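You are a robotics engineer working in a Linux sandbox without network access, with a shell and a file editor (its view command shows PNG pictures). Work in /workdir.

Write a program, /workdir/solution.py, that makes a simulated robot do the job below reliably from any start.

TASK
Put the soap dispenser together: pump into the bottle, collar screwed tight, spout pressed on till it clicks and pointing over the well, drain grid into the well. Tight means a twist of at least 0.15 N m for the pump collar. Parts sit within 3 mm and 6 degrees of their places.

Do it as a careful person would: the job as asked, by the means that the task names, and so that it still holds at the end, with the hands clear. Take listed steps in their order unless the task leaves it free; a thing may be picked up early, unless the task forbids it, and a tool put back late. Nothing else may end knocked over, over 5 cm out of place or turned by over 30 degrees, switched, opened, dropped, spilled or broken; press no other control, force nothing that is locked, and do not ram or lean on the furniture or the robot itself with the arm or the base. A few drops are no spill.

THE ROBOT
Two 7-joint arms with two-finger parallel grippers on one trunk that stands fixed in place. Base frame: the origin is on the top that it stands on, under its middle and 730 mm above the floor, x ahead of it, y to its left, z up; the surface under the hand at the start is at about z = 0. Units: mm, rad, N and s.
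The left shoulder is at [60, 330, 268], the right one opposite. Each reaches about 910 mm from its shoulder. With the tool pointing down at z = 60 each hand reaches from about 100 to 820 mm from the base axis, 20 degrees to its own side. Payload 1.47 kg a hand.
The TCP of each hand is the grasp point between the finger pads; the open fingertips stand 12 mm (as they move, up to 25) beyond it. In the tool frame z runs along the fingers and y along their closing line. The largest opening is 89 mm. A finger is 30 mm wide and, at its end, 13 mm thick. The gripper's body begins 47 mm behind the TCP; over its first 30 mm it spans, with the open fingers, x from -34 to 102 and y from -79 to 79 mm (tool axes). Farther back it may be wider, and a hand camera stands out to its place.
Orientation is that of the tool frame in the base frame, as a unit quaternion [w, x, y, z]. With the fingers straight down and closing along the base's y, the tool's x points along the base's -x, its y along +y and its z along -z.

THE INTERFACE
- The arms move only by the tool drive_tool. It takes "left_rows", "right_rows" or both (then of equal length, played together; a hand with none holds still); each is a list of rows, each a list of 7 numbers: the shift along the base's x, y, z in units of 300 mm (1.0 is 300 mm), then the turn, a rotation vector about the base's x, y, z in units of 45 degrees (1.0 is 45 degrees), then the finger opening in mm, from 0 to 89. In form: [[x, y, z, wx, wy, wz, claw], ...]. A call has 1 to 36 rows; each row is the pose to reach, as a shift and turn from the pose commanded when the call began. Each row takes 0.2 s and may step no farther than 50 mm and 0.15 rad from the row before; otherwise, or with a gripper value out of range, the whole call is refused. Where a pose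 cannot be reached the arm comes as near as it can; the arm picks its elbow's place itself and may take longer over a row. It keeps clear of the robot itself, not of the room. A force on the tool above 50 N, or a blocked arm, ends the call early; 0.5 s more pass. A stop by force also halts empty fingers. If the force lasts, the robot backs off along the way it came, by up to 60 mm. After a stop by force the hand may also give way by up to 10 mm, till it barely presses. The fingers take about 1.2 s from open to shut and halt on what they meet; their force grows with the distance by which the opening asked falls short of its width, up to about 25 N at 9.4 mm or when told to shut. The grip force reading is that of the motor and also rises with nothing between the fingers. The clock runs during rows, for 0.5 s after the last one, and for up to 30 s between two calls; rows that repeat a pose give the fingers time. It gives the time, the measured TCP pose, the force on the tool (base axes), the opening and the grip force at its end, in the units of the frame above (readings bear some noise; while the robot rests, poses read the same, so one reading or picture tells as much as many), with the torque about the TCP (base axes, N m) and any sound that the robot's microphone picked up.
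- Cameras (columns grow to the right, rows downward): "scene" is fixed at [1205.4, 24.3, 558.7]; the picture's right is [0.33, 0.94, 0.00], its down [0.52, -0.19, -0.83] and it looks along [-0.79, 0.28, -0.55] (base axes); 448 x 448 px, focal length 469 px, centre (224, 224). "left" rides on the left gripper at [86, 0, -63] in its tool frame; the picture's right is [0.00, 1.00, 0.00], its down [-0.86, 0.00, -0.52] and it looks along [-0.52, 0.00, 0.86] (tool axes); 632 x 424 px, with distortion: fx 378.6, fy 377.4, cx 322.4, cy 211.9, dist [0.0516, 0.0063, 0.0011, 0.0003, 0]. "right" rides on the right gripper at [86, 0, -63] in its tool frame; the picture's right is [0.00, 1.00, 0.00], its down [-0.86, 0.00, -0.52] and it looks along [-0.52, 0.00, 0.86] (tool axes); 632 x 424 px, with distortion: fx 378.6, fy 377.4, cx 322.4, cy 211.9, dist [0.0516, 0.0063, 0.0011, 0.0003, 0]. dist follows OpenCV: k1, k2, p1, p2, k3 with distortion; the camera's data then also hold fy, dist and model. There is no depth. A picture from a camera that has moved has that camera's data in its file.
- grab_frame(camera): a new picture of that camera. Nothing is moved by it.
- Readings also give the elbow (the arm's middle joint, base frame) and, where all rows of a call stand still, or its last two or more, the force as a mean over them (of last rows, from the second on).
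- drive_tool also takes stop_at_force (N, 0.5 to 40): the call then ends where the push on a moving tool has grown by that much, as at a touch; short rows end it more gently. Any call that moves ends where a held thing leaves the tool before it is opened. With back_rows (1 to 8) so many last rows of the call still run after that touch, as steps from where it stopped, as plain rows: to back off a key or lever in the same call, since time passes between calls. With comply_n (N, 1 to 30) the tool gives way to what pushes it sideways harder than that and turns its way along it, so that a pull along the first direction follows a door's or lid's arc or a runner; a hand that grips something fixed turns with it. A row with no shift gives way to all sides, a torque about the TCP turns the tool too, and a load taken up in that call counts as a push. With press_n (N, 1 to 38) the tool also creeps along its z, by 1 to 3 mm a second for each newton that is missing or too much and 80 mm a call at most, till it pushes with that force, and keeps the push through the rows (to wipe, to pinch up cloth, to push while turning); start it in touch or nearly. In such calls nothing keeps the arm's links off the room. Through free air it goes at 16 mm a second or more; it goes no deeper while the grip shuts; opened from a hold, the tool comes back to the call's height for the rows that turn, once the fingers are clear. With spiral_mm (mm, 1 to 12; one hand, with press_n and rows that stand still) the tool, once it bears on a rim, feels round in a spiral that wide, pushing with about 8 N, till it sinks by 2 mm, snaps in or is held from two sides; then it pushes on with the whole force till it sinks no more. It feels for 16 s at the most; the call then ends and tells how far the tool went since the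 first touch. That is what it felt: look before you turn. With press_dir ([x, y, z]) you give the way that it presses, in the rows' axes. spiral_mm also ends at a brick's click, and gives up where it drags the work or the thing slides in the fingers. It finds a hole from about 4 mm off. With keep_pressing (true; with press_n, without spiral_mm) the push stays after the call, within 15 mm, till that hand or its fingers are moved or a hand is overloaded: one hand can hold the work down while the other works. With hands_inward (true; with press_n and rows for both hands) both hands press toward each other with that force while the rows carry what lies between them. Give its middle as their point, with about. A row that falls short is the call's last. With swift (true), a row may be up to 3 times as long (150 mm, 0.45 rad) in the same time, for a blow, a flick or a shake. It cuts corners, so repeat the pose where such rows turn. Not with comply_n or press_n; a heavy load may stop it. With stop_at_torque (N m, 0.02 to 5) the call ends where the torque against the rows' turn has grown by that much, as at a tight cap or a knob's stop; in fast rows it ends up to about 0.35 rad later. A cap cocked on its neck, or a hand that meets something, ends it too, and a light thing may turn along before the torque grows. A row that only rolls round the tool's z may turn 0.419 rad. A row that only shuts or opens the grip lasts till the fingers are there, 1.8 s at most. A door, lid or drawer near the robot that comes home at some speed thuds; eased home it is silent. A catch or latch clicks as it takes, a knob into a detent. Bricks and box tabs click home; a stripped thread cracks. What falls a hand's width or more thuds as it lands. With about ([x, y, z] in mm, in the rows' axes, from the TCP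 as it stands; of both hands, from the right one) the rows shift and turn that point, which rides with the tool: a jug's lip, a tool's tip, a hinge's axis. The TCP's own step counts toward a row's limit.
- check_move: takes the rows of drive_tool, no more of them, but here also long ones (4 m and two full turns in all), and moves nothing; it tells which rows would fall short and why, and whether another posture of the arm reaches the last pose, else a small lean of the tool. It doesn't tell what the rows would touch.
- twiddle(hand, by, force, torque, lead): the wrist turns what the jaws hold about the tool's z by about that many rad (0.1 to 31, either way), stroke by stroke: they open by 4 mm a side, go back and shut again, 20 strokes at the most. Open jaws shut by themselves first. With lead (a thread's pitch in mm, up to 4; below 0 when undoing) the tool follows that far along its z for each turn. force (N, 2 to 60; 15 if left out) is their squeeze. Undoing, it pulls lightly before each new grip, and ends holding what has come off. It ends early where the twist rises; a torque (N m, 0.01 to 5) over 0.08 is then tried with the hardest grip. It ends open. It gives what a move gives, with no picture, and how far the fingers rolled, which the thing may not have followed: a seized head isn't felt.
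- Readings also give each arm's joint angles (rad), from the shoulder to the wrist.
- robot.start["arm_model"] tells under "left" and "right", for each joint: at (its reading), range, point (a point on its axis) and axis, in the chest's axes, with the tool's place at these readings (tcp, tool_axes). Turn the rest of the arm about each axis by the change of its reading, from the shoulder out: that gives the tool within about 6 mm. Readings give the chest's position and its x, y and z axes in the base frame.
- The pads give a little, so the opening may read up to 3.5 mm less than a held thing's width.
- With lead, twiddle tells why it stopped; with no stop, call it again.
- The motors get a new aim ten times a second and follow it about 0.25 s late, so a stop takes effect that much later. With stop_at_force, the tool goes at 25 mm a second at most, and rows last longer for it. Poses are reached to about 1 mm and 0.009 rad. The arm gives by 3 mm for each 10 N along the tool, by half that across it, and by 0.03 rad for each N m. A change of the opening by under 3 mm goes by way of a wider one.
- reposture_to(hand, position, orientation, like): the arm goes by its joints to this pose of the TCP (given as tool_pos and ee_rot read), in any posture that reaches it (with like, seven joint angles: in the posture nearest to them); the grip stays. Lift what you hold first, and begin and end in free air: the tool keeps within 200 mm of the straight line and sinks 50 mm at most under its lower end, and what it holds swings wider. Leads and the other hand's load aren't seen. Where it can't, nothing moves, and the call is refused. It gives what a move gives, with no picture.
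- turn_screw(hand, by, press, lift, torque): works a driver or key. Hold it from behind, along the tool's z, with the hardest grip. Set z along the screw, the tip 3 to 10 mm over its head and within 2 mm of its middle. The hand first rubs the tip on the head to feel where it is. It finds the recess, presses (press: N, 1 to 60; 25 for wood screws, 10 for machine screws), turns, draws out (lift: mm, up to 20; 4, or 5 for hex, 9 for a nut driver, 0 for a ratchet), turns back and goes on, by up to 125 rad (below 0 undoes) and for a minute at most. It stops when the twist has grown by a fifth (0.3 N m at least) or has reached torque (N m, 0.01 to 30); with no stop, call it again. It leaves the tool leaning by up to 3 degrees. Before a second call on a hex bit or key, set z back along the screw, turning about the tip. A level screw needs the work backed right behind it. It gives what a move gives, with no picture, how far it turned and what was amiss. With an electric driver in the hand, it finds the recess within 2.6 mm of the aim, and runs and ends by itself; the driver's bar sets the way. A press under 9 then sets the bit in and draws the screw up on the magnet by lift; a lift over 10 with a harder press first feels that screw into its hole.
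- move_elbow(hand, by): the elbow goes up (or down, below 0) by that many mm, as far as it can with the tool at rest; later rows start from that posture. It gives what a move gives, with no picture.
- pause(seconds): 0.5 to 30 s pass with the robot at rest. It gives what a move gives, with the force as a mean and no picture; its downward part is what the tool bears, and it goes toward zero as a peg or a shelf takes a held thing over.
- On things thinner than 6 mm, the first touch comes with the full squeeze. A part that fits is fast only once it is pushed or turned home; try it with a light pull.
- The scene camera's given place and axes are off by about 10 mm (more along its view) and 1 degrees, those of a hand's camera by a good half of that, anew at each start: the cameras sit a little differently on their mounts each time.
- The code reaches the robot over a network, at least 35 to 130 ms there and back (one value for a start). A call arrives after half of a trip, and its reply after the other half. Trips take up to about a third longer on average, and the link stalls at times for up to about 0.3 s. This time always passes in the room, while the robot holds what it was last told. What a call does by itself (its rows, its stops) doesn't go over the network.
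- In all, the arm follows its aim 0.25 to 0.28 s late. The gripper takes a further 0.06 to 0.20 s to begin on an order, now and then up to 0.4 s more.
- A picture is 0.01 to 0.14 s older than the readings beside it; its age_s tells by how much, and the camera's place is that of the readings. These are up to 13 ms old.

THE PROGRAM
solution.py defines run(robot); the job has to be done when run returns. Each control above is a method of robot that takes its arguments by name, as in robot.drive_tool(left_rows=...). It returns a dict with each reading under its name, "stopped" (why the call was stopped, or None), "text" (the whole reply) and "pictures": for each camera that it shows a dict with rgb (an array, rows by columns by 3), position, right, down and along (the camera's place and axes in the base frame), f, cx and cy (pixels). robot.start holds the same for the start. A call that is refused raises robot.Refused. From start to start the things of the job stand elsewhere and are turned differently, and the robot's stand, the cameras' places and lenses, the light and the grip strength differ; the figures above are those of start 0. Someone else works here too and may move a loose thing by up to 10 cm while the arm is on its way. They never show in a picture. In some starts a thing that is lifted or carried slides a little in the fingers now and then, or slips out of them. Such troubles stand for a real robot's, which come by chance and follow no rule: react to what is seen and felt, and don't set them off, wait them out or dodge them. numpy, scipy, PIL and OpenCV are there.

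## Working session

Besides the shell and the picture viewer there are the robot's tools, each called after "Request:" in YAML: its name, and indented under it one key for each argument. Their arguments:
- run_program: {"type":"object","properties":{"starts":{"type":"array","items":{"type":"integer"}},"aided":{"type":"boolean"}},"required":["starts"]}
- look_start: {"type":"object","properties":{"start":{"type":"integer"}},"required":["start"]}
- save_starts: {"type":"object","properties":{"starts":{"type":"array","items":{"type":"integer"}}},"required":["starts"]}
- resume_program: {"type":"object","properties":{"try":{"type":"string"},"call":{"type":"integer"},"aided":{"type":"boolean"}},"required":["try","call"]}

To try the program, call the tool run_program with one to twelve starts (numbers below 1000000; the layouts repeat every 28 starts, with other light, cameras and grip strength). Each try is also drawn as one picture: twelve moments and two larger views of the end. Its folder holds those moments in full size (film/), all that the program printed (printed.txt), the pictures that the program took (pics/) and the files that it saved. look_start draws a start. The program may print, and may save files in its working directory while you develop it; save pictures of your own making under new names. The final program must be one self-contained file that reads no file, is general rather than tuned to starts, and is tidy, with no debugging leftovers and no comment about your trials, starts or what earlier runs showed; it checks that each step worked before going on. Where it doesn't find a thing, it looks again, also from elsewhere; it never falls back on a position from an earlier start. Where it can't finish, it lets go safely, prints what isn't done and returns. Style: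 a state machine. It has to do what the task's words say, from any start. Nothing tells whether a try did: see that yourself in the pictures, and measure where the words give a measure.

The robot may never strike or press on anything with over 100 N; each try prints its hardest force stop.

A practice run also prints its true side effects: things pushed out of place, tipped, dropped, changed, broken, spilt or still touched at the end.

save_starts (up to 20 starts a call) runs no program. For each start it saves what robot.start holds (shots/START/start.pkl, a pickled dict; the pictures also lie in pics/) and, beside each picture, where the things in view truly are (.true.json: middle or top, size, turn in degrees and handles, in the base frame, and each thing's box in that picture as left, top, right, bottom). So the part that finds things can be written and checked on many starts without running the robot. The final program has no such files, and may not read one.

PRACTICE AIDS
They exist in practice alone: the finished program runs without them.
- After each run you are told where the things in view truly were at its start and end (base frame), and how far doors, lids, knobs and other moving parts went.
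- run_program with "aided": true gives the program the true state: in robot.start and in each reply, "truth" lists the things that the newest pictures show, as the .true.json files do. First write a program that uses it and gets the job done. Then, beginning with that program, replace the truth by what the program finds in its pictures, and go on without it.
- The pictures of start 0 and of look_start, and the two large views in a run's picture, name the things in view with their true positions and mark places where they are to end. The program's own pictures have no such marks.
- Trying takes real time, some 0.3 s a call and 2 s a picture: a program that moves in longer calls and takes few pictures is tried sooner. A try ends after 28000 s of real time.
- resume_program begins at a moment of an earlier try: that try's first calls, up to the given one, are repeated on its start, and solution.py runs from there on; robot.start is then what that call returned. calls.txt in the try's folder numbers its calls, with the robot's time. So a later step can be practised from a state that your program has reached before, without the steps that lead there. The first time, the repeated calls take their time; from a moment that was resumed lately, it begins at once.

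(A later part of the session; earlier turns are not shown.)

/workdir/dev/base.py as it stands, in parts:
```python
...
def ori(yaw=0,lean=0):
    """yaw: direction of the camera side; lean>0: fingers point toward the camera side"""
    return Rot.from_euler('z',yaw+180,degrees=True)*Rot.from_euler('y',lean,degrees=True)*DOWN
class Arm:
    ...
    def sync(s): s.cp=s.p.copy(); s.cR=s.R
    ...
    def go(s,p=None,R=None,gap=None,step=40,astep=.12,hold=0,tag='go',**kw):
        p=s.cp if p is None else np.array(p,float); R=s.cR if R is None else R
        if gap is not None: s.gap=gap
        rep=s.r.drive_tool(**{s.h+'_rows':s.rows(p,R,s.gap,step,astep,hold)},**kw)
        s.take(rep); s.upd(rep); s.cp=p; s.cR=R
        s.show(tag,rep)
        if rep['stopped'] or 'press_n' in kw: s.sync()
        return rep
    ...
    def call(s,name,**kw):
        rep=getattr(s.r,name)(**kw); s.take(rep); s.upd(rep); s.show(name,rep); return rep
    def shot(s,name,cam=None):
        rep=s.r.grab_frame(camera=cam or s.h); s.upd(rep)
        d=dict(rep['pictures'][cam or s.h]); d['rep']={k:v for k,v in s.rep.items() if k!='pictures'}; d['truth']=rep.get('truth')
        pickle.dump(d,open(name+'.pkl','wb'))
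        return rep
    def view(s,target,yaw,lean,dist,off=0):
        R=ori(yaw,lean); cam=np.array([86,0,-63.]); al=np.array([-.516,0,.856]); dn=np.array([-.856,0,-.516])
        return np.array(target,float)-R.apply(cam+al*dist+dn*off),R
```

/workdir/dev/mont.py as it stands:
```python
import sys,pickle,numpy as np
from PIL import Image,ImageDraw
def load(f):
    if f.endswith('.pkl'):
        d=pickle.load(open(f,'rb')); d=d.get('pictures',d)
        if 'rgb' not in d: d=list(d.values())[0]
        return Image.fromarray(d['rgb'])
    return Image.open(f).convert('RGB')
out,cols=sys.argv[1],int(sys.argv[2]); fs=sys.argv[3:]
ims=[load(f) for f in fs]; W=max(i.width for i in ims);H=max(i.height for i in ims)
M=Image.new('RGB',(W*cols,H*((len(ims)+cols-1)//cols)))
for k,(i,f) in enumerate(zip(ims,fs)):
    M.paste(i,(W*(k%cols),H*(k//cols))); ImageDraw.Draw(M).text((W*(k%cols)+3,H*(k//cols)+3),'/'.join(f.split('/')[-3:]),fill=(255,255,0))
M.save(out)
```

Request:
run_program:
  starts: [4]
  aided: true

```text
start 4: the program ran to its end; ended at 70 s after 46 calls; force stops 0; side effects: none; picture: runs/006_start4/film.png
truly, at the start (base frame, mm): soap dispenser middle [605.0, 329.0, 53.0], turned 76.0 degrees; soap pump middle [636.0, 108.0, 73.0], turned 77.0 degrees; drain grid middle [750.0, 424.0, 17.0], turned 95.0 degrees; pump collar middle [649.0, 13.0, 9.0], turned 62.0 degrees; pump spout middle [735.0, 200.0, 12.0], turned 101.0 degrees; tea towel middle [452.0, -20.0, 3.0]; egg middle [418.0, 317.0, 26.0], turned 77.0 degrees; pump holder middle [636.0, 108.0, 48.0], turned 77.0 degrees; egg middle [418.0, 267.0, 26.0], turned 77.0 degrees; side plate middle [420.0, 300.0, 10.0], turned 90.0 degrees; measuring jug middle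 [200.0, -20.0, 73.0], turned -120.0 degrees; mug middle [170.0, 220.0, 48.0], turned -130.0 degrees; spray bottle middle [470.0, -360.0, 135.0], turned -150.0 degrees
truly, at the end (base frame, mm): soap dispenser middle [605.0, 329.0, 53.0], turned 76.0 degrees; soap pump middle [590.0, 274.0, 82.0], turned 80.0 degrees; drain grid middle [750.0, 424.0, 17.0], turned 95.0 degrees; pump collar middle [649.0, 13.0, 9.0], turned 62.0 degrees; pump spout middle [735.0, 200.0, 12.0], turned 101.0 degrees; pump holder middle [636.0, 108.0, 48.0], turned 77.0 degrees; egg middle [418.0, 267.0, 26.0], turned 77.0 degrees; egg middle [418.0, 317.0, 26.0], turned 77.0 degrees; spray bottle trigger middle [502.0, -341.0, 225.0], turned to -0.0 degrees (shut 0.0, open 20.0); side plate middle [420.0, 300.0, 10.0], turned 90.0 degrees; spray bottle middle [470.0, -360.0, 135.0], turned -150.0 degrees; tea towel middle [452.0, -20.0, 3.0]; kitchen scale middle [240.0, -280.0, 9.0], turned -90.0 degrees; measuring jug middle [200.0, -20.0, 73.0], turned -120.0 degrees; mug middle [170.0, 220.0, 48.0], turned -130.0 degrees
truly, parts that move: spray bottle trigger turns from 0 (shut) to 20 (open) degrees: -0 at the start, -0 to -0 on the way, -0 at the end
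centre': [636.0, 108.0, 193.0], 'size': [26.0, 26.0, 133.0], 'yaw': 77.0, 'tilt': 0, 'foot_top_z': [126.0, 259.0]}
go t 55.5 p [469.4 -22.  230.9] err [-0.6 -2.   0.9] ang 0.32 F [0.3, -0.1, 1.4] T [0.0, -0.02, 0.04] gap 89.1 0.1 J [ 1.09 -0.18 -0.48  2.54 -0.19  0.08 -3.07]  ["right joints allow a turn about the tool's z of: [6.283, -0.698]"]
go t 56.6 p [469.3 -22.1 230.9] err [-0.7 -2.1  0.9] ang 0.17 F [0.3, -0.3, -0.5] T [0.0, 0.0, -0.01] gap 89.1 0.1 J [ 1.09 -0.18 -0.48  2.54 -0.19  0.07 -3.07]  ["right joints allow a turn about the tool's z of: [6.283, -0.698]"]
go t 59.0 p [ 378.3 -202.7  398.1] err [-1.7 -2.7 -1.9] ang 0.43 F [-1.0, 0.0, 1.4] T [0.02, 0.0, 0.01] gap 89.1 0.1 J [ 0.87 -0.47 -0.35  1.97 -0.15  1.61 -2.6 ]  ["right joints allow a turn about the tool's z of: [6.283, -0.524]"]
go t 61.2 p [588.  275.7 247.6] err [-0.03  1.59  0.86] ang 0.54 F [0.2, -0.9, 0.3] T [-0.03, 0.0, 0.0] gap 13.8 27.6 J [-0.27  0.07  0.37  1.96  0.02  0.95 -0.26]  
   TRUE soap pump {'centre': [591.0, 275.0, 193.0], 'size': [26.0, 26.0, 133.0], 'yaw': 77.0, 'tilt': 0, 'foot_top_z': [127.0, 260.0]}
go t 63.0 p [587.9 274.5 207.1] err [-0.13  0.39  0.36] ang 0.54 F [1.2, -0.5, 0.6] T [0.01, 0.02, 0.0] gap 13.8 26.9 J [-0.26  0.11  0.36  2.03  0.    0.84 -0.25]  
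go t 67.6 p [587.5 274.2 137. ] err [-0.53  0.09  8.26] ang 0.54 F [0.2, -0.3, 0.3] T [-0.03, -0.02, -0.05] gap 13.6 27.3 J [-0.24  0.21  0.35  2.12 -0.05  0.65 -0.21] stopped in row 20 (left hand): the force on the tool changed by as much as was asked; the commanded pose now lies on the row's line, as far along as the tool got ["stopped in row 20 (left hand): the force on the tool changed by as much as was asked; the commanded pose now lies on the row's line, as far along as the tool got"]
   TRUE soap pump {'centre': [590.0, 273.0, 82.0], 'size': [26.0, 26.0, 133.0], 'yaw': 80.0, 'tilt': 0, 'foot_top_z': [15.0, 148.0]}
go t 69.0 p [587.5 274.3 137. ] err [0.  0.1 0. ] ang 0.0 F [0.4, -0.6, -0.2] T [-0.04, 0.01, -0.02] gap 39.7 0.1 J [-0.24  0.21  0.35  2.12 -0.05  0.65 -0.21]  
go t 70.3 p [586.2 273.4 206.6] err [-1.3 -0.8 -0.4] ang 0.0 F [0.0, 0.3, 0.4] T [0.0, -0.04, 0.01] gap 39.7 0.0 J [-0.25  0.1   0.35  2.04  0.01  0.83 -0.25]  
   TRUE soap pump {'centre': [590.0, 274.0, 82.0], 'size': [26.0, 26.0, 133.0], 'yaw': 80.0, 'tilt': 0, 'foot_top_z': [15.0, 148.0]}
   TRUE soap dispenser {'centre': [605.0, 329.0, 53.0], 'size': [206.0, 90.0, 105.0], 'yaw': 76.0, 'tilt': 0, 'foot_top_z': [0.0, 105.0]}
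```

```bash
cd /workdir/runs/006_start4; grep -A1 -E "touch" printed.txt | grep touch | cut -c1-130; grep -B1 -A5 "gap 44" printed.txt | cut -c1-150; python3 ../../dev/mont.py ../../dev/a.png 3 pump_over.pkl pump_pre.pkl pump_grip.pkl pump_lift2.pkl pump_side.pkl pump_neck.pkl pump_neck2.pkl pump_in.pkl pump_done.pkl
```

```text
touch 0 0 t 12.0 p [560.5 520.5  24.3] err [ 0.5  0.5 24.3] ang 0.26 F [0.1, -0.2, 0.6] T [0.0, 0.01, -0.01] gap 0.1 18.1 J [-0.23
touch 36 0 t 17.0 p [559.6 519.3  24.4] err [-0.4 -0.7 24.4] ang 0.36 F [-0.3, 0.1, 0.2] T [-0.01, -0.01, 0.02] gap 35.9 0.0 J [-0
touch 60 0 t 22.2 p [559.9 520.4  21.3] err [-0.1  0.4 21.3] ang 0.47 F [0.0, 0.3, 0.0] T [-0.04, -0.04, 0.05] gap 59.9 0.2 J [-0.
touch 89 0 t 28.2 p [560.4 519.8  12.3] err [ 0.4 -0.2 12.3] ang 0.36 F [0.2, 0.2, 0.4] T [0.03, 0.0, -0.01] gap 89.1 0.2 J [-0.23
touch 26 20 t 33.0 p [560.  521.   28.9] err [ 0.   1.  28.9] ang 0.36 F [-0.5, -0.7, -0.7] T [0.0, -0.02, 0.02] gap 25.7 0.1 J [-
touch 26 40 t 37.8 p [559.6 519.   28.8] err [-0.4 -1.  28.8] ang 0.17 F [-0.1, 0.3, 1.1] T [-0.01, 0.05, -0.01] gap 25.9 0.2 J [-
```

View /workdir/dev/a.png

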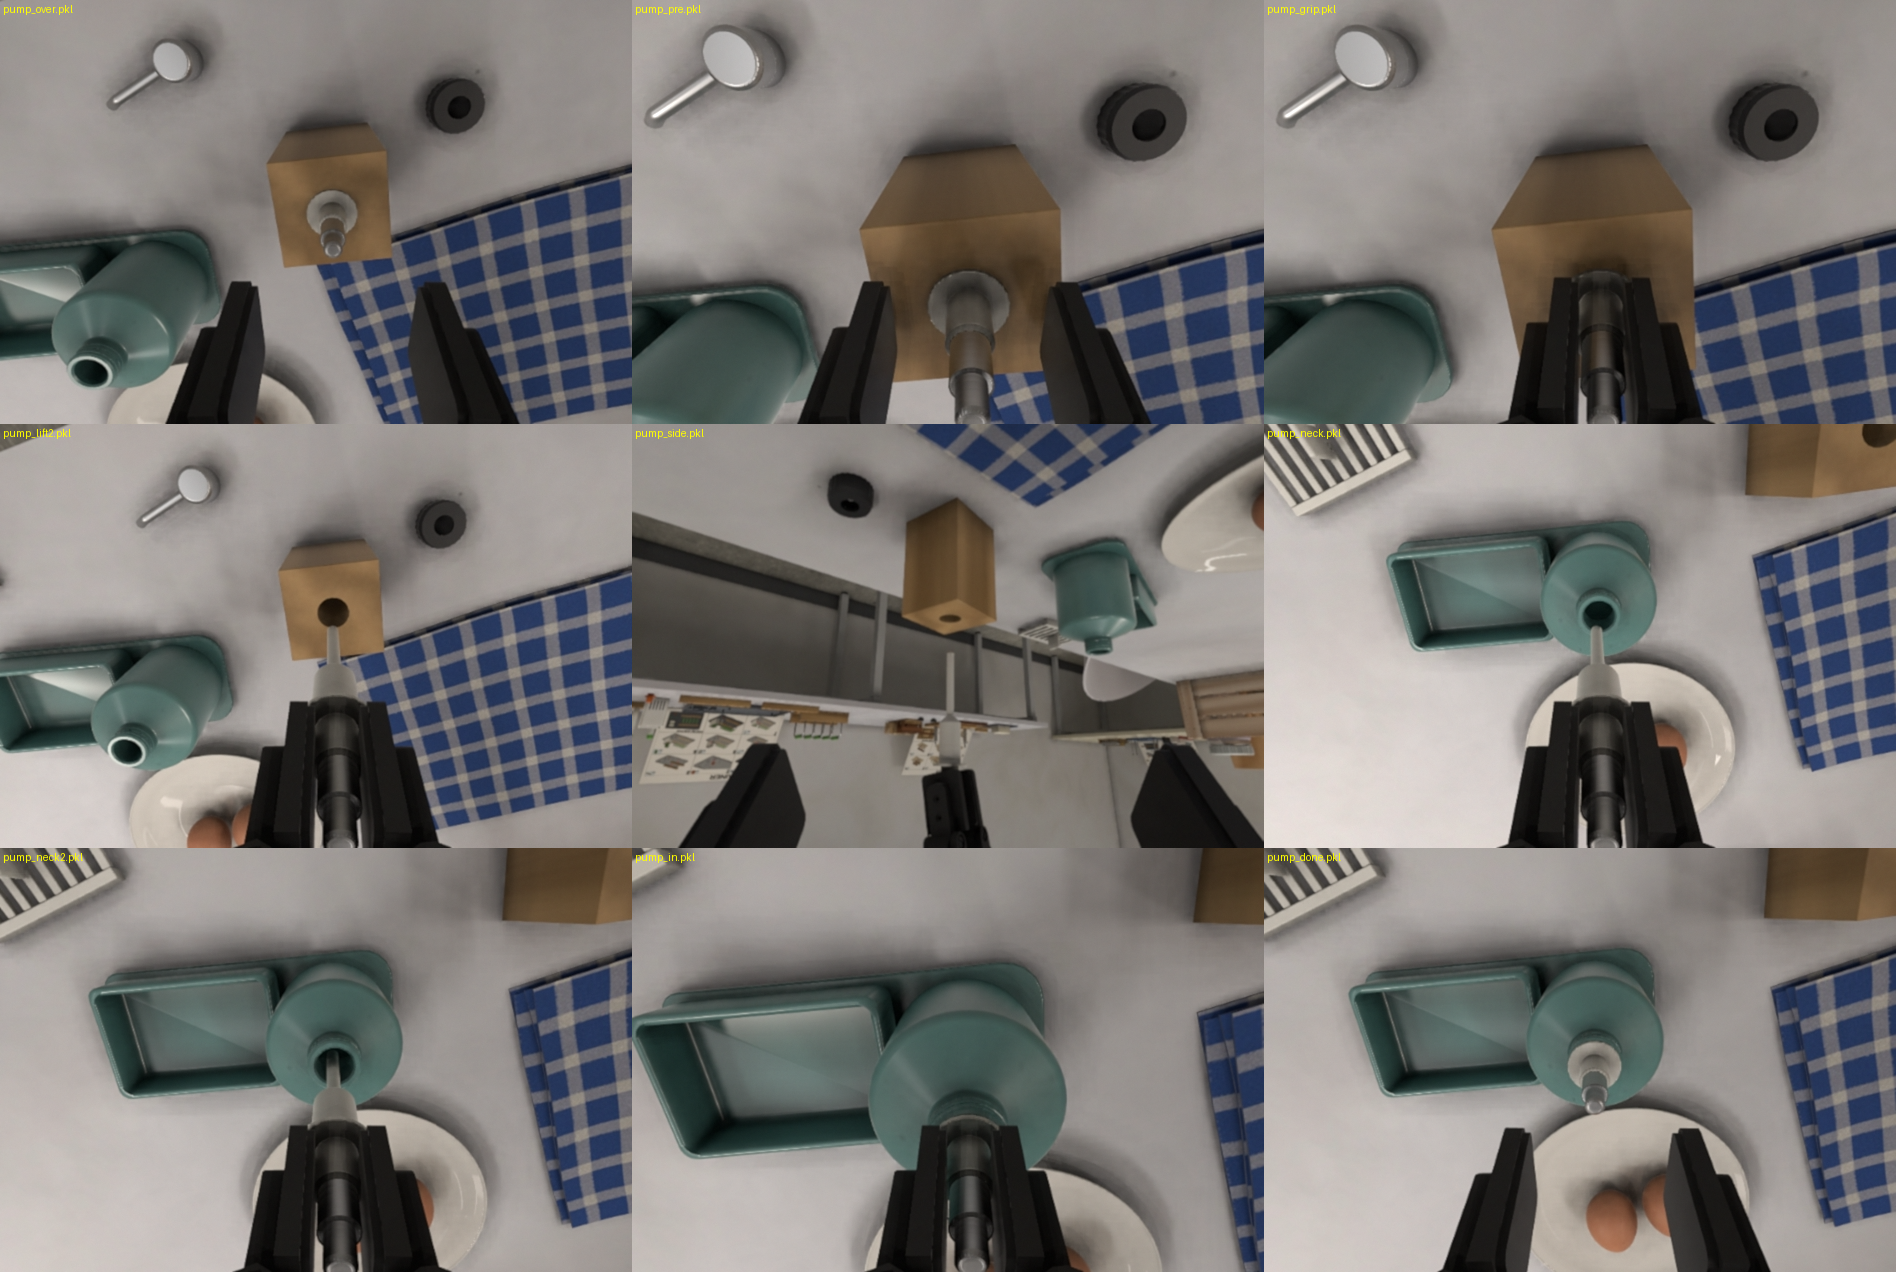

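```bash
cd /workdir; cat dev/base.py > solution.py; cat >> solution.py <<'E'
def run(robot):
    a=Arm(robot); a.gap=40
    def tr(*ns):
        a.shot('tmp','scene')
        for n in ns: print('   TRUE',n,{k:v for k,v in a.truth[n].items() if k not in('name','size')})
    R=ori(-60,0)
    P=np.array([649,13,0.])
    a.go(P+[0,0,200],R,gap=60)
    a.go(P+[0,0,110],hold=2); a.shot('c_over')
    a.go(P+[0,0,27],hold=2,step=20); a.shot('c_pre')
    a.go(gap=0,hold=2); a.shot('c_grip')
    a.go(P+[0,0,200],step=20,hold=1); a.shot('c_lift')
    N=np.array([590.4,273.3,0]); R=ori(0,0)
    a.go(N+[0,0,200],R,hold=3); tr('pump collar')
    a.go(N+[0,0,182],hold=3); a.shot('c_neck')
    a.go(N+[0,0,112],step=3,stop_at_force=4); a.shot('c_on'); tr('pump collar','soap pump')
    for k in range(4):
        r=a.call('twiddle',hand='left',by=6.28,force=20,torque=.25,lead=3)
        a.shot('c_tw%d'%k); tr('pump collar','soap pump','soap dispenser')
        if k==0: print(r['text'],r.keys())
    a.sync(); a.gap=60
    a.go(a.cp+[0,0,80],hold=2); a.shot('c_done')
E
```

```text
(no output)
```

Request:
resume_program:
  try: "runs/006_start4"
  call: 45
  aided: true

```text
start 4: the program ran to its end; ended at 192 s after 30 calls; force stops 0; side effects: none; picture: runs/007_start4/film.png
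truly, at the start (base frame, mm): soap dispenser middle [605.0, 329.0, 53.0], turned 76.0 degrees; soap pump middle [636.0, 108.0, 73.0], turned 77.0 degrees; drain grid middle [750.0, 424.0, 17.0], turned 95.0 degrees; pump collar middle [649.0, 13.0, 9.0], turned 62.0 degrees; pump spout middle [735.0, 200.0, 12.0], turned 101.0 degrees; tea towel middle [452.0, -20.0, 3.0]; egg middle [418.0, 317.0, 26.0], turned 77.0 degrees; pump holder middle [636.0, 108.0, 48.0], turned 77.0 degrees; egg middle [418.0, 267.0, 26.0], turned 77.0 degrees; side plate middle [420.0, 300.0, 10.0], turned 90.0 degrees; measuring jug middle [200.0, -20.0, 73.0], turned -120.0 degrees; mug middle [170.0, 220.0, 48.0], turned -130.0 degrees; spray bottle middle [470.0, -360.0, 135.0], turned -150.0 degrees
truly, at the end (base frame, mm): soap dispenser middle [605.0, 329.0, 53.0], turned 76.0 degrees; soap pump middle [591.0, 273.0, 81.0], turned 80.0 degrees; drain grid middle [750.0, 424.0, 17.0], turned 95.0 degrees; pump collar middle [591.0, 273.0, 102.0], turned 113.0 degrees; pump spout middle [735.0, 200.0, 12.0], turned 101.0 degrees; pump holder middle [636.0, 108.0, 48.0], turned 77.0 degrees; egg middle [418.0, 267.0, 26.0], turned 77.0 degrees; egg middle [418.0, 317.0, 26.0], turned 77.0 degrees; spray bottle trigger middle [502.0, -341.0, 225.0], turned to -0.0 degrees (shut 0.0, open 20.0); side plate middle [420.0, 300.0, 10.0], turned 90.0 degrees; spray bottle middle [470.0, -360.0, 135.0], turned -150.0 degrees; tea towel middle [452.0, -20.0, 3.0]; kitchen scale middle [240.0, -280.0, 9.0], turned -90.0 degrees; measuring jug middle [200.0, -20.0, 73.0], turned -120.0 degrees; mug middle [170.0, 220.0, 48.0], turned -130.0 degrees
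truly, parts that move: spray bottle trigger turns from 0 (shut) to 20 (open) degrees: -0 at the start, -0 to -0 on the way, -0 at the end
ht_elbow: [19.0, -408.2, 550.6]
chest position: [0.1, 0.0, 268.0]
chest axes: [[1.0, 0.0, 0.0], [0.0, 1.0, 0.0], [0.0, 0.0, 1.0]]
fingers rolled: 6.283
strokes: 3 dict_keys(['stopped', 'text', 'time', 'left_tool_pos', 'left_ee_rot', 'left_contact_force', 'left_mean force', 'left_ft_torque', 'left_finger_gap', 'left_gripper_force', 'left_joint angles', 'left_elbow', 'right_tool_pos', 'right_ee_rot', 'right_contact_force', 'right_mean force', 'right_ft_torque', 'right_finger_gap', 'right_gripper_force', 'right_joint angles', 'right_elbow', 'chest position', 'chest axes', 'fingers rolled', 'strokes', 'truth', 'pictures'])
twiddle t 138.6 p [591.  273.  123.2] err [-0.3  0.3 -6. ] ang 178.85 F [0.7, -0.2, 0.3] T [0.03, 0.02, -0.01] gap 54.2 0.1 J [-0.5   0.41  0.67  1.93 -0.32  0.91 -2.8 ]  ['fingers rolled: 6.283', 'strokes: 3']
   TRUE pump collar {'centre': [591.0, 273.0, 106.0], 'yaw': 124.0, 'tilt': 0, 'foot_top_z': [97.0, 114.0]}
   TRUE soap pump {'centre': [591.0, 273.0, 82.0], 'yaw': 80.0, 'tilt': 0, 'foot_top_z': [15.0, 148.0]}
   TRUE soap dispenser {'centre': [605.0, 329.0, 53.0], 'yaw': 76.0, 'tilt': 0, 'foot_top_z': [0.0, 105.0]}
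twiddle t 167.9 p [590.8 272.9 119.8] err [-0.5  0.2 -9.4] ang 178.85 F [0.1, -0.2, 0.0] T [-0.01, -0.01, 0.02] gap 54.2 0.1 J [-0.49  0.41  0.65  1.93 -0.31  0.9  -2.81]  ['fingers rolled: 6.283', 'strokes: 3']
   TRUE pump collar {'centre': [591.0, 273.0, 103.0], 'yaw': 124.0, 'tilt': 0, 'foot_top_z': [94.0, 111.0]}
   TRUE soap pump {'centre': [591.0, 273.0, 82.0], 'yaw': 80.0, 'tilt': 0, 'foot_top_z': [15.0, 148.0]}
   TRUE soap dispenser {'centre': [605.0, 329.0, 53.0], 'yaw': 76.0, 'tilt': 0, 'foot_top_z': [0.0, 105.0]}
twiddle t 190.4 p [590.6 272.9 119.6] err [-0.7  0.2 -9.6] ang 20.98 F [-0.7, 0.7, 0.0] T [0.01, -0.02, -0.01] gap 54.2 0.0 J [-0.08  0.34  0.2   1.94 -0.09  0.87 -0.2 ] the twist at the wrist rose to the torque asked for ['fingers rolled: 0.314', 'strokes: 2', 'stopped: the twist at the wrist rose to the torque asked for']
   TRUE pump collar {'centre': [591.0, 273.0, 102.0], 'yaw': 113.0, 'tilt': 0, 'foot_top_z': [94.0, 111.0]}
   TRUE soap pump {'centre': [591.0, 273.0, 81.0], 'yaw': 80.0, 'tilt': 0, 'foot_top_z': [15.0, 148.0]}
   TRUE soap dispenser {'centre': [605.0, 329.0, 53.0], 'yaw': 76.0, 'tilt': 0, 'foot_top_z': [0.0, 105.0]}
go t 191.8 p [590.4 274.7 201.4] err [-0.2  1.8  1.8] ang 0.11 F [0.5, -0.5, 0.7] T [0.02, 0.0, -0.01] gap 60.1 0.0 J [-0.09  0.24  0.21  1.83 -0.06  1.08 -0.23]
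```

```bash
cd /workdir/runs/007_start4; grep -E "^(go|twid|   TRUE)" printed.txt | head -17 | cut -c1-210; tail -5 calls.txt; python3 ../../dev/mont.py ../../dev/a.png 3 c_over.pkl c_pre.pkl c_lift.pkl c_neck.pkl c_on.pkl c_done.pkl
```

```text
go t 72.3 p [650.1  12.9 200.7] err [ 1.1 -0.1  0.7] ang 0.0 F [0.3, -0.7, 0.0] T [0.0, 0.01, 0.02] gap 59.6 0.1 J [ 0.26  0.82  0.46  0.99 -0.34  1.4  -0.41]  
go t 73.8 p [649.9  13.7 110.8] err [0.9 0.7 0.8] ang 0.11 F [0.0, -0.8, -0.8] T [-0.01, -0.01, 0.01] gap 59.6 0.1 J [ 0.23  0.86  0.44  1.18 -0.35  1.17 -0.38]  
go t 75.8 p [649.5  12.7  25.9] err [ 0.5 -0.3 -1.1] ang 0.11 F [0.1, -0.3, 0.7] T [0.0, 0.02, 0.01] gap 59.6 0.0 J [ 0.24  0.98  0.4   1.23 -0.39  1.01 -0.36]  
go t 77.8 p [649.5  12.7  26. ] err [ 0.5 -0.3 -1. ] ang 0.11 F [0.1, -0.6, 0.4] T [0.0, -0.01, -0.01] gap 36.0 26.7 J [ 0.24  0.98  0.4   1.23 -0.39  1.01 -0.36]  
go t 80.4 p [650.6  14.  200.8] err [1.6 1.  0.8] ang 0.11 F [0.2, 0.7, 0.1] T [0.02, -0.01, 0.0] gap 36.0 27.4 J [ 0.25  0.82  0.46  0.99 -0.34  1.4  -0.41]  
go t 83.4 p [592.9 273.  199.9] err [ 2.5 -0.3 -0.1] ang 0.4 F [-0.1, -0.1, -0.7] T [0.02, 0.03, 0.0] gap 36.0 27.1 J [-0.13  0.25  0.27  1.81 -0.08  1.09  0.16]  
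   TRUE pump collar {'centre': [592.0, 273.0, 182.0], 'yaw': 122.0, 'tilt': 0, 'foot_top_z': [174.0, 191.0]}
go t 84.8 p [591.3 273.5 181.4] err [ 0.9  0.2 -0.6] ang 0.34 F [-0.4, -0.5, 0.1] T [0.0, 0.02, 0.02] gap 36.0 26.7 J [-0.13  0.27  0.26  1.85 -0.08  1.04  0.16]  
go t 89.4 p [591.3 272.7 129.2] err [ 0.9 -0.6 17.2] ang 0.4 F [-2.5, -1.1, 2.0] T [-0.03, 0.0, -0.02] gap 36.0 27.2 J [-0.12  0.34  0.25  1.92 -0.11  0.91  0.18] stopped in row 20 (left hand): the force on the
   TRUE pump collar {'centre': [591.0, 273.0, 112.0], 'yaw': 122.0, 'tilt': 0, 'foot_top_z': [103.0, 120.0]}
   TRUE soap pump {'centre': [591.0, 273.0, 82.0], 'yaw': 80.0, 'tilt': 0, 'foot_top_z': [15.0, 148.0]}
twiddle t 109.4 p [590.6 272.9 126.2] err [-0.7  0.2 -3. ] ang 179.31 F [-0.7, -0.1, -0.1] T [-0.02, 0.0, 0.0] gap 54.2 0.0 J [-0.52  0.41  0.7   1.92 -0.33  0.92 -2.8 ]  ['fingers rolled: 6.283', 'strokes: 3']
   TRUE pump collar {'centre': [591.0, 273.0, 109.0], 'yaw': 123.0, 'tilt': 0, 'foot_top_z': [100.0, 117.0]}
   TRUE soap pump {'centre': [591.0, 273.0, 82.0], 'yaw': 80.0, 'tilt': 0, 'foot_top_z': [15.0, 148.0]}
   TRUE soap dispenser {'centre': [605.0, 329.0, 53.0], 'yaw': 76.0, 'tilt': 0, 'foot_top_z': [0.0, 105.0]}
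twiddle t 138.6 p [591.  273.  123.2] err [-0.3  0.3 -6. ] ang 178.85 F [0.7, -0.2, 0.3] T [0.03, 0.02, -0.01] gap 54.2 0.1 J [-0.5   0.41  0.67  1.93 -0.32  0.91 -2.8 ]  ['fingers rolled: 6.283', 'strokes: 3']
   TRUE pump collar {'centre': [591.0, 273.0, 106.0], 'yaw': 124.0, 'tilt': 0, 'foot_top_z': [97.0, 114.0]}
71 190.4 s twiddle
72 190.4 s grab_frame
73 190.5 s grab_frame
74 191.8 s drive_tool
75 191.9 s grab_frame
```

View /workdir/dev/a.png

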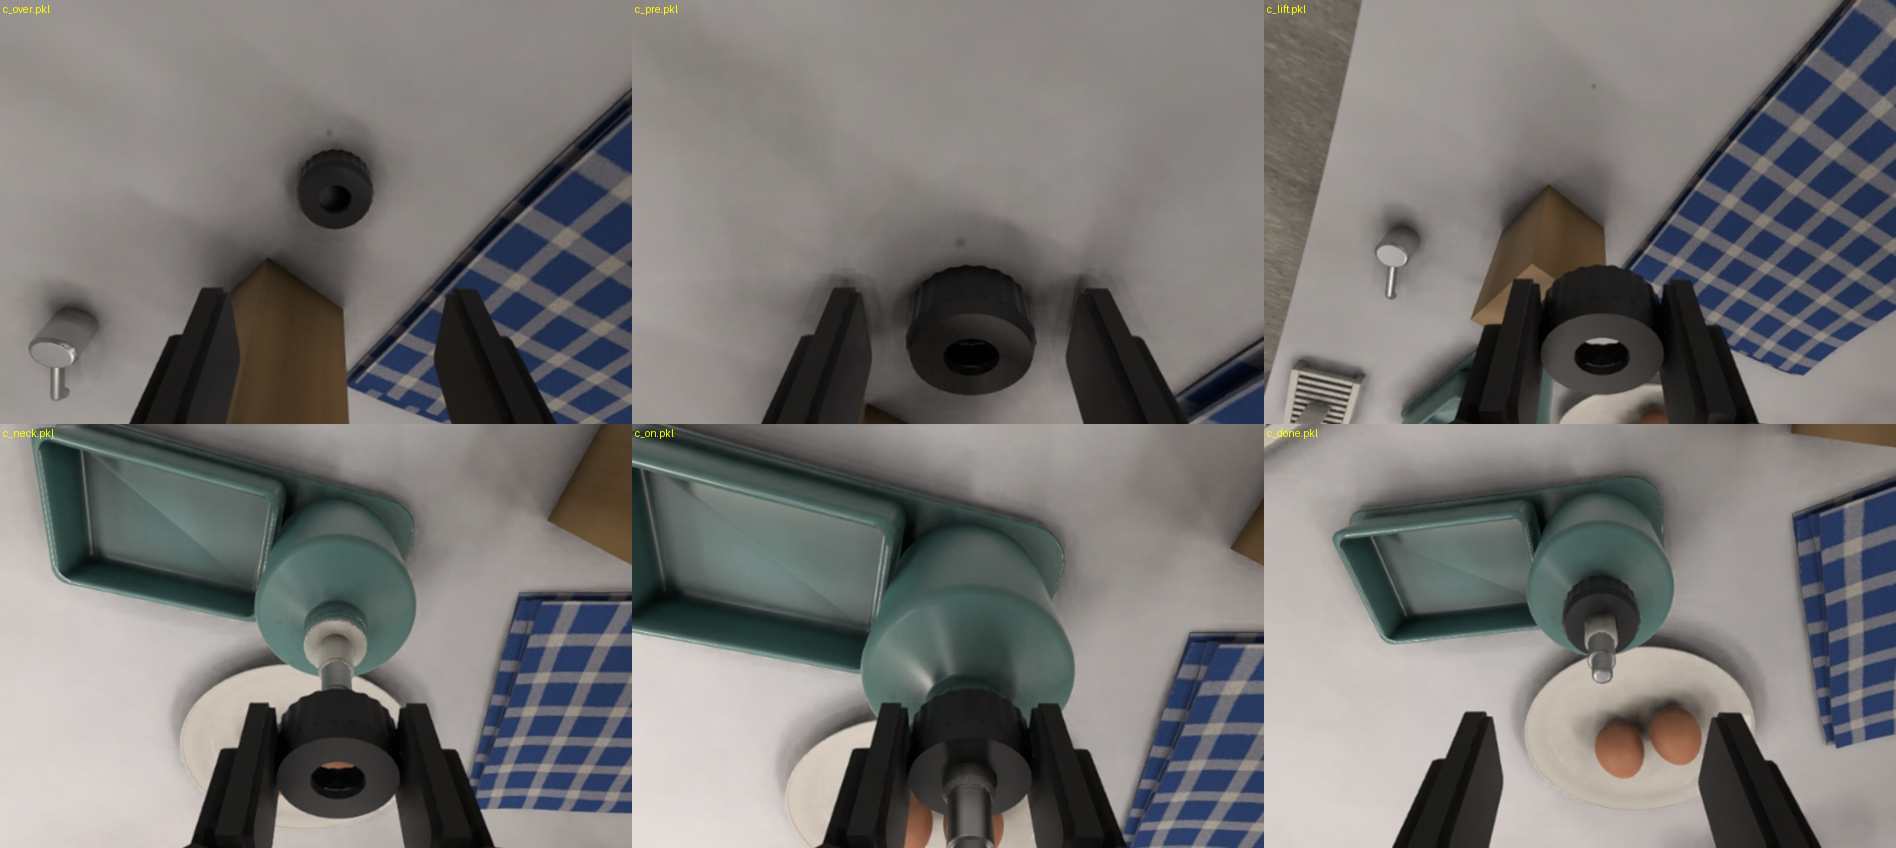

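```bash
cd /workdir; cat dev/base.py > solution.py; cat >> solution.py <<'E'
def run(robot):
    a=Arm(robot); a.gap=50
    def tr(*ns):
        a.shot('tmp','scene')
        for n in ns: print('   TRUE',n,{k:v for k,v in a.truth[n].items() if k not in('name','size')})
    P=np.array([739.3,177.9,0.])
    for k,(yaw,lean) in enumerate([(0,25),(-60,10),(30,0)]):
        p,R=a.view(P+[0,20,10],yaw,lean,150,-20)
        a.go([p[0]-10,p[1],190],R); a.go(p,R,hold=3); a.shot('s%d'%k); a.go([p[0]-10,p[1],190],R)
    R=ori(101,0)
    a.go(P+[-10,0,170],R,gap=50)
    a.go(P+[0,0,100],hold=2); a.shot('s_over')
    a.go(P+[0,0,30],hold=2,step=20); a.shot('s_pre')
    a.go(gap=0,hold=2); a.shot('s_grip')
    a.go(P+[-10,0,190],step=20,hold=1); a.shot('s_lift')
    N=np.array([590.6,273.1,0]); R=ori(75.7,0)
    a.go(N+[0,0,200],R,hold=3); tr('pump spout')
    a.go(N+[0,0,184],hold=3); a.go(a.cp+(N-a.p)*[1,1,0],hold=2); a.shot('s_neck'); tr('pump spout')
    a.go(a.cp+[0,0,-30],step=2,stop_at_force=4); a.shot('s_on'); tr('pump spout','soap pump')
    for k in range(8):
        a.go(a.cp+[0,0,-2],hold=3)
        if abs(a.rep['left_contact_force'][2])>35: break
    a.shot('s_pressed'); tr('pump spout','soap pump')
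    a.go(a.cp+[0,0,3],gap=50,hold=2)
    a.go(a.cp+[0,0,70],hold=2); a.shot('s_done'); tr('pump spout','soap pump','soap dispenser')
    G=np.array([750,424,0.]); R=ori(5,8); tip=R.apply([0,0,17.])
    a.go(G+[0,0,190]-tip,R,gap=40)
    a.go(G+[0,0,100]-tip,hold=2); a.shot('g_over')
    a.go(G+[0,0,25]-tip,hold=2,step=20); a.shot('g_pre')
    a.go(gap=0,hold=2); a.shot('g_grip')
    a.go(G+[0,0,100]-tip,step=20,hold=1); a.shot('g_lift'); tr('drain grid')
    W=np.array([605.1,329.3,0])+38*np.array([np.cos(np.radians(75.7)),np.sin(np.radians(75.7)),0]); R=ori(-14.3,8); tip=R.apply([0,0,17.])
    a.go(W+[0,30,100]-tip,R,hold=2); a.shot('g_well'); tr('drain grid')
E
```

```text
(no output)
```

Request:
resume_program:
  try: "runs/007_start4"
  call: 74
  aided: true

```text
start 4: the program ran to its end; ended at 265 s after 57 calls; force stops 0; side effects: sd grid is still touched; picture: runs/008_start4/film.png
truly, at the start (base frame, mm): soap dispenser middle [605.0, 329.0, 53.0], turned 76.0 degrees; soap pump middle [636.0, 108.0, 73.0], turned 77.0 degrees; drain grid middle [750.0, 424.0, 17.0], turned 95.0 degrees; pump collar middle [649.0, 13.0, 9.0], turned 62.0 degrees; pump spout middle [735.0, 200.0, 12.0], turned 101.0 degrees; tea towel middle [452.0, -20.0, 3.0]; egg middle [418.0, 317.0, 26.0], turned 77.0 degrees; pump holder middle [636.0, 108.0, 48.0], turned 77.0 degrees; egg middle [418.0, 267.0, 26.0], turned 77.0 degrees; side plate middle [420.0, 300.0, 10.0], turned 90.0 degrees; measuring jug middle [200.0, -20.0, 73.0], turned -120.0 degrees; mug middle [170.0, 220.0, 48.0], turned -130.0 degrees; spray bottle middle [470.0, -360.0, 135.0], turned -150.0 degrees
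truly, at the end (base frame, mm): soap dispenser middle [611.0, 327.0, 53.0], turned 69.0 degrees; soap pump middle [591.0, 273.0, 81.0], turned 73.0 degrees; drain grid middle [615.0, 394.0, 90.0], turned 75.0 degrees; pump collar middle [590.0, 273.0, 102.0], turned -89.0 degrees; pump spout middle [596.0, 295.0, 150.0], turned 77.0 degrees; egg middle [418.0, 317.0, 26.0], turned 77.0 degrees; side plate middle [420.0, 300.0, 10.0], turned 90.0 degrees; egg middle [418.0, 267.0, 26.0], turned 77.0 degrees; spray bottle trigger middle [502.0, -341.0, 225.0], turned to -0.0 degrees (shut 0.0, open 20.0); pump holder middle [636.0, 108.0, 48.0], turned 77.0 degrees; spray bottle middle [470.0, -360.0, 135.0], turned -150.0 degrees; kitchen scale middle [240.0, -280.0, 9.0], turned -90.0 degrees; measuring jug middle [200.0, -20.0, 73.0], turned -120.0 degrees; tea towel middle [452.0, -20.0, 3.0]
truly, parts that move: spray bottle trigger turns from 0 (shut) to 20 (open) degrees: -0 at the start, -0 to -0 on the way, -0 at the end
6.1] T [0.07, 0.09, -0.01] gap 25.9 26.6 J [ 0.1   0.27  0.01  1.88 -0.01  0.99  1.44]  
go t 249.1 p [591.2 274.2 167.9] err [-0.1  0.   5.8] ang 0.16 F [-3.2, 3.1, 10.8] T [0.08, 0.13, -0.01] gap 25.9 26.9 J [ 0.1   0.27  0.01  1.88 -0.01  0.99  1.44]  
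go t 250.5 p [591.5 274.1 167.9] err [ 0.2 -0.1  7.8] ang 0.26 F [-5.0, 3.6, 12.9] T [0.02, 0.2, -0.01] gap 25.9 27.6 J [ 0.1   0.27  0.01  1.88 -0.01  0.99  1.44]  
   TRUE pump spout {'centre': [596.0, 295.0, 150.0], 'yaw': 77.0, 'tilt': 0, 'foot_top_z': [138.0, 162.0]}
   TRUE soap pump {'centre': [591.0, 273.0, 82.0], 'yaw': 73.0, 'tilt': 0, 'foot_top_z': [15.0, 148.0]}
go t 251.7 p [590.7 272.4 162.2] err [-0.6 -1.8 -0.9] ang 0.25 F [0.5, -0.1, -0.1] T [0.0, 0.02, -0.01] gap 50.1 0.0 J [ 0.1   0.28  0.01  1.89 -0.01  0.98  1.44]  
go t 253.0 p [591.5 271.9 232.3] err [ 0.2 -2.3 -0.8] ang 0.25 F [-0.9, 0.0, 1.3] T [0.03, -0.01, 0.04] gap 50.1 0.1 J [ 0.1   0.21  0.01  1.76 -0.    1.16  1.44]  
   TRUE pump spout {'centre': [596.0, 295.0, 150.0], 'yaw': 77.0, 'tilt': 0, 'foot_top_z': [138.0, 162.0]}
   TRUE soap pump {'centre': [591.0, 273.0, 81.0], 'yaw': 73.0, 'tilt': 0, 'foot_top_z': [15.0, 148.0]}
   TRUE soap dispenser {'centre': [611.0, 327.0, 53.0], 'yaw': 69.0, 'tilt': 0, 'foot_top_z': [0.0, 105.0]}
go t 255.9 p [746.3 421.7 205.4] err [-1.34 -2.09 -1.43] ang 0.35 F [0.0, 0.6, -0.4] T [0.09, -0.03, 0.0] gap 39.8 0.2 J [-0.2   0.72  0.11  1.11 -0.07  1.18 -0.02]  
go t 257.4 p [747.5 423.3 118. ] err [-0.14 -0.49  1.17] ang 0.24 F [0.3, 0.3, 0.6] T [-0.03, -0.04, -0.02] gap 39.8 0.1 J [-0.2   0.79  0.1   1.25 -0.07  0.97 -0.01]  
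go t 259.2 p [746.9 421.8  42.4] err [-0.74 -1.99  0.57] ang 0.16 F [-0.1, -0.8, 0.2] T [-0.01, -0.01, 0.04] gap 39.8 0.1 J [-0.2   0.89  0.09  1.3  -0.08  0.81 -0.01]  
go t 261.2 p [746.9 421.8  42.3] err [-0.74 -1.99  0.47] ang 0.16 F [-0.3, -0.1, 0.3] T [-0.01, -0.01, 0.0] gap 4.9 25.7 J [-0.2   0.89  0.09  1.3  -0.08  0.81 -0.01]  
go t 262.8 p [745.5 421.9 117. ] err [-2.14 -1.89  0.17] ang 0.24 F [0.1, -0.2, -0.1] T [-0.05, 0.03, 0.0] gap 4.9 25.2 J [-0.2   0.78  0.09  1.27 -0.07  0.96 -0.01]  
   TRUE drain grid {'centre': [749.0, 422.0, 92.0], 'yaw': 95.0, 'tilt': 0, 'foot_top_z': [75.0, 109.0]}
go t 264.6 p [612. 395. 115.] err [-0.19 -1.71 -1.83] ang 0.35 F [0.1, 0.6, -0.8] T [-0.01, 0.01, 0.01] gap 4.9 25.4 J [-0.33  0.34  0.2   1.99 -0.02  0.69 -0.37]  
   TRUE drain grid {'centre': [615.0, 394.0, 90.0], 'yaw': 75.0, 'tilt': 0, 'foot_top_z': [73.0, 107.0]}
```

```bash
cd /workdir/runs/008_start4; grep -E "^(go|twid|   TRUE)" printed.txt | head -34 | cut -c1-230; python3 ../../dev/mont.py ../../dev/a.png 3 s0.pkl s1.pkl s_pre.pkl s_lift.pkl s_neck.pkl s_pressed.pkl s_done.pkl g_pre.pkl g_well.pkl
```

```text
go t 205.7 p [674.9 200.  191.7] err [0.91 2.1  1.7 ] ang 0.26 F [0.0, -0.7, -0.1] T [0.0, -0.01, 0.01] gap 50.0 0.1 J [ 0.01  0.32  0.23  1.91 -0.32  0.52  0.46]  
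go t 207.6 p [683.7 199.3  69.2] err [-0.29  1.4   1.44] ang 0.26 F [-0.9, 0.2, -0.3] T [-0.02, -0.01, 0.01] gap 50.0 0.1 J [ 0.11  0.56  0.09  1.92 -0.48  0.26  0.61]  
go t 209.2 p [674.6 199.5 191.3] err [0.61 1.6  1.3 ] ang 0.26 F [-0.1, -0.2, -0.2] T [0.0, 0.02, 0.01] gap 50.0 0.0 J [ 0.02  0.32  0.22  1.91 -0.32  0.51  0.46]  
go t 211.5 p [709.7 231.9 190. ] err [-0.36  0.68  0.  ] ang 0.27 F [0.3, -0.7, 0.6] T [0.01, -0.02, 0.01] gap 50.0 0.0 J [-0.27  0.66  0.53  1.35 -0.2   1.1  -0.81]  
go t 213.2 p [720.9 232.2  79.7] err [ 0.84  0.98 -0.4 ] ang 0.22 F [-0.2, 0.4, -1.0] T [0.01, 0.02, -0.01] gap 50.0 0.0 J [-0.23  0.82  0.47  1.41 -0.25  0.88 -0.81]  
go t 214.6 p [710.8 233.7 190. ] err [0.74 2.48 0.  ] ang 0.22 F [0.3, 0.0, 0.2] T [-0.02, 0.03, 0.0] gap 50.0 0.1 J [-0.26  0.66  0.51  1.35 -0.18  1.09 -0.82]  
go t 217.9 p [707.9 186.1 189.9] err [ 0.87  1.06 -0.1 ] ang 0.12 F [-0.9, -0.2, -1.2] T [-0.01, -0.02, -0.02] gap 50.0 0.0 J [ 0.13  0.75  0.16  1.08 -0.11  1.32  0.8 ]  
go t 219.7 p [716.7 186.9  88.5] err [-0.33  1.86  2.78] ang 0.12 F [0.1, -0.9, -0.3] T [0.0, 0.02, 0.02] gap 50.0 0.0 J [ 0.11  0.86  0.18  1.18 -0.15  1.11  0.81]  
go t 221.6 p [707.5 185.8 188.5] err [ 0.47  0.76 -1.5 ] ang 0.12 F [-0.8, -0.9, 1.1] T [0.01, -0.03, 0.02] gap 50.0 0.0 J [ 0.12  0.75  0.18  1.09 -0.13  1.32  0.8 ]  
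go t 224.3 p [730.9 179.  169.5] err [ 1.6  1.1 -0.5] ang 0.31 F [0.1, 0.6, 0.3] T [0.0, 0.01, 0.0] gap 50.4 0.1 J [ 0.24  0.89 -0.04  0.89  0.03  1.36  1.98]  
go t 226.4 p [739.5 178.5  99.9] err [ 0.2  0.6 -0.1] ang 0.25 F [0.7, -0.7, -0.8] T [-0.01, 0.01, 0.03] gap 50.1 0.1 J [ 0.24  0.97 -0.05  0.94  0.04  1.23  1.97]  
go t 228.2 p [740.9 179.4  30. ] err [1.6 1.5 0. ] ang 0.25 F [0.0, -0.1, -0.4] T [0.0, 0.0, -0.01] gap 50.1 0.0 J [ 0.24  1.06 -0.05  0.98  0.05  1.09  1.96]  
go t 230.2 p [740.9 179.4  30.1] err [1.6 1.5 0.1] ang 0.2 F [0.2, -0.4, -0.7] T [-0.01, 0.01, 0.02] gap 25.9 26.5 J [ 0.24  1.06 -0.05  0.99  0.05  1.09  1.96]  
go t 232.8 p [731.1 178.5 193.8] err [1.8 0.6 3.8] ang 0.25 F [0.2, 0.0, 0.3] T [0.04, 0.01, 0.0] gap 25.9 26.6 J [ 0.25  0.9  -0.06  0.81  0.05  1.44  1.97]  
go t 235.0 p [591.3 274.5 201. ] err [0.7 1.4 1. ] ang 0.4 F [-0.1, -0.1, -0.9] T [-0.01, 0.0, -0.03] gap 25.9 26.7 J [0.09 0.24 0.01 1.82 0.   1.09 1.43]  
   TRUE pump spout {'centre': [596.0, 295.0, 183.0], 'yaw': 77.0, 'tilt': 0, 'foot_top_z': [171.0, 195.0]}
go t 236.4 p [591.5 274.3 184.5] err [0.9 1.2 0.5] ang 0.35 F [0.5, -0.2, -0.4] T [0.02, -0.01, -0.01] gap 25.9 26.9 J [ 0.09  0.25  0.01  1.85 -0.    1.03  1.43]  
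go t 237.5 p [590.9 273.  184.5] err [1.2 1.1 0.5] ang 0.35 F [0.6, -0.2, 0.7] T [-0.01, -0.02, -0.01] gap 25.9 26.9 J [ 0.1   0.25  0.01  1.85 -0.01  1.03  1.44]  
   TRUE pump spout {'centre': [596.0, 294.0, 166.0], 'yaw': 77.0, 'tilt': 0, 'foot_top_z': [154.0, 178.0]}
go t 239.6 p [591.3 274.2 176.1] err [ 1.6  2.3 22.1] ang 0.37 F [0.4, 0.5, 0.1] T [0.01, -0.05, 0.02] gap 25.9 26.6 J [ 0.1   0.26  0.01  1.87 -0.01  1.01  1.44] stopped in row 7 (left hand): the force on the tool changed by as m
   TRUE pump spout {'centre': [596.0, 295.0, 158.0], 'yaw': 77.0, 'tilt': 0, 'foot_top_z': [146.0, 170.0]}
   TRUE soap pump {'centre': [591.0, 274.0, 81.0], 'yaw': 73.0, 'tilt': 0, 'foot_top_z': [15.0, 148.0]}
go t 241.1 p [591.2 274.1 176. ] err [-0.1 -0.1  1.9] ang 0.26 F [-0.1, 3.2, 3.1] T [0.09, 0.02, -0.01] gap 25.9 26.9 J [ 0.1   0.26  0.01  1.87 -0.01  1.01  1.44]  
go t 242.4 p [590.7 274.1 172.1] err [-0.6 -0.1  0. ] ang 0.16 F [1.7, 2.4, -0.1] T [0.06, -0.09, 0.0] gap 25.9 26.8 J [ 0.1   0.26  0.01  1.88 -0.01  1.    1.44]  
go t 243.8 p [590.8 274.2 170.4] err [-0.5  0.   0.3] ang 0.26 F [1.2, 2.0, 1.8] T [0.06, -0.01, -0.01] gap 25.9 27.2 J [ 0.1   0.26  0.01  1.88 -0.01  0.99  1.44]  
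go t 245.1 p [590.9 274.  169. ] err [-0.4 -0.2  0.9] ang 0.26 F [0.6, 2.9, 2.1] T [0.08, -0.02, 0.0] gap 25.9 26.4 J [ 0.1   0.27  0.01  1.88 -0.01  0.99  1.44]  
go t 246.4 p [591.1 274.3 167.9] err [-0.2  0.1  1.8] ang 0.26 F [0.4, 4.0, 4.5] T [0.07, 0.01, 0.03] gap 25.9 26.9 J [ 0.1   0.27  0.01  1.88 -0.01  0.99  1.44]  ['heard: snap']
go t 247.8 p [591.1 274.3 167.9] err [-0.2  0.1  3.8] ang 0.16 F [-1.4, 2.7, 6.1] T [0.07, 0.09, -0.01] gap 25.9 26.6 J [ 0.1   0.27  0.01  1.88 -0.01  0.99  1.44]  
go t 249.1 p [591.2 274.2 167.9] err [-0.1  0.   5.8] ang 0.16 F [-3.2, 3.1, 10.8] T [0.08, 0.13, -0.01] gap 25.9 26.9 J [ 0.1   0.27  0.01  1.88 -0.01  0.99  1.44]  
go t 250.5 p [591.5 274.1 167.9] err [ 0.2 -0.1  7.8] ang 0.26 F [-5.0, 3.6, 12.9] T [0.02, 0.2, -0.01] gap 25.9 27.6 J [ 0.1   0.27  0.01  1.88 -0.01  0.99  1.44]  
   TRUE pump spout {'centre': [596.0, 295.0, 150.0], 'yaw': 77.0, 'tilt': 0, 'foot_top_z': [138.0, 162.0]}
   TRUE soap pump {'centre': [591.0, 273.0, 82.0], 'yaw': 73.0, 'tilt': 0, 'foot_top_z': [15.0, 148.0]}
go t 251.7 p [590.7 272.4 162.2] err [-0.6 -1.8 -0.9] ang 0.25 F [0.5, -0.1, -0.1] T [0.0, 0.02, -0.01] gap 50.1 0.0 J [ 0.1   0.28  0.01  1.89 -0.01  0.98  1.44]  
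go t 253.0 p [591.5 271.9 232.3] err [ 0.2 -2.3 -0.8] ang 0.25 F [-0.9, 0.0, 1.3] T [0.03, -0.01, 0.04] gap 50.1 0.1 J [ 0.1   0.21  0.01  1.76 -0.    1.16  1.44]  
```

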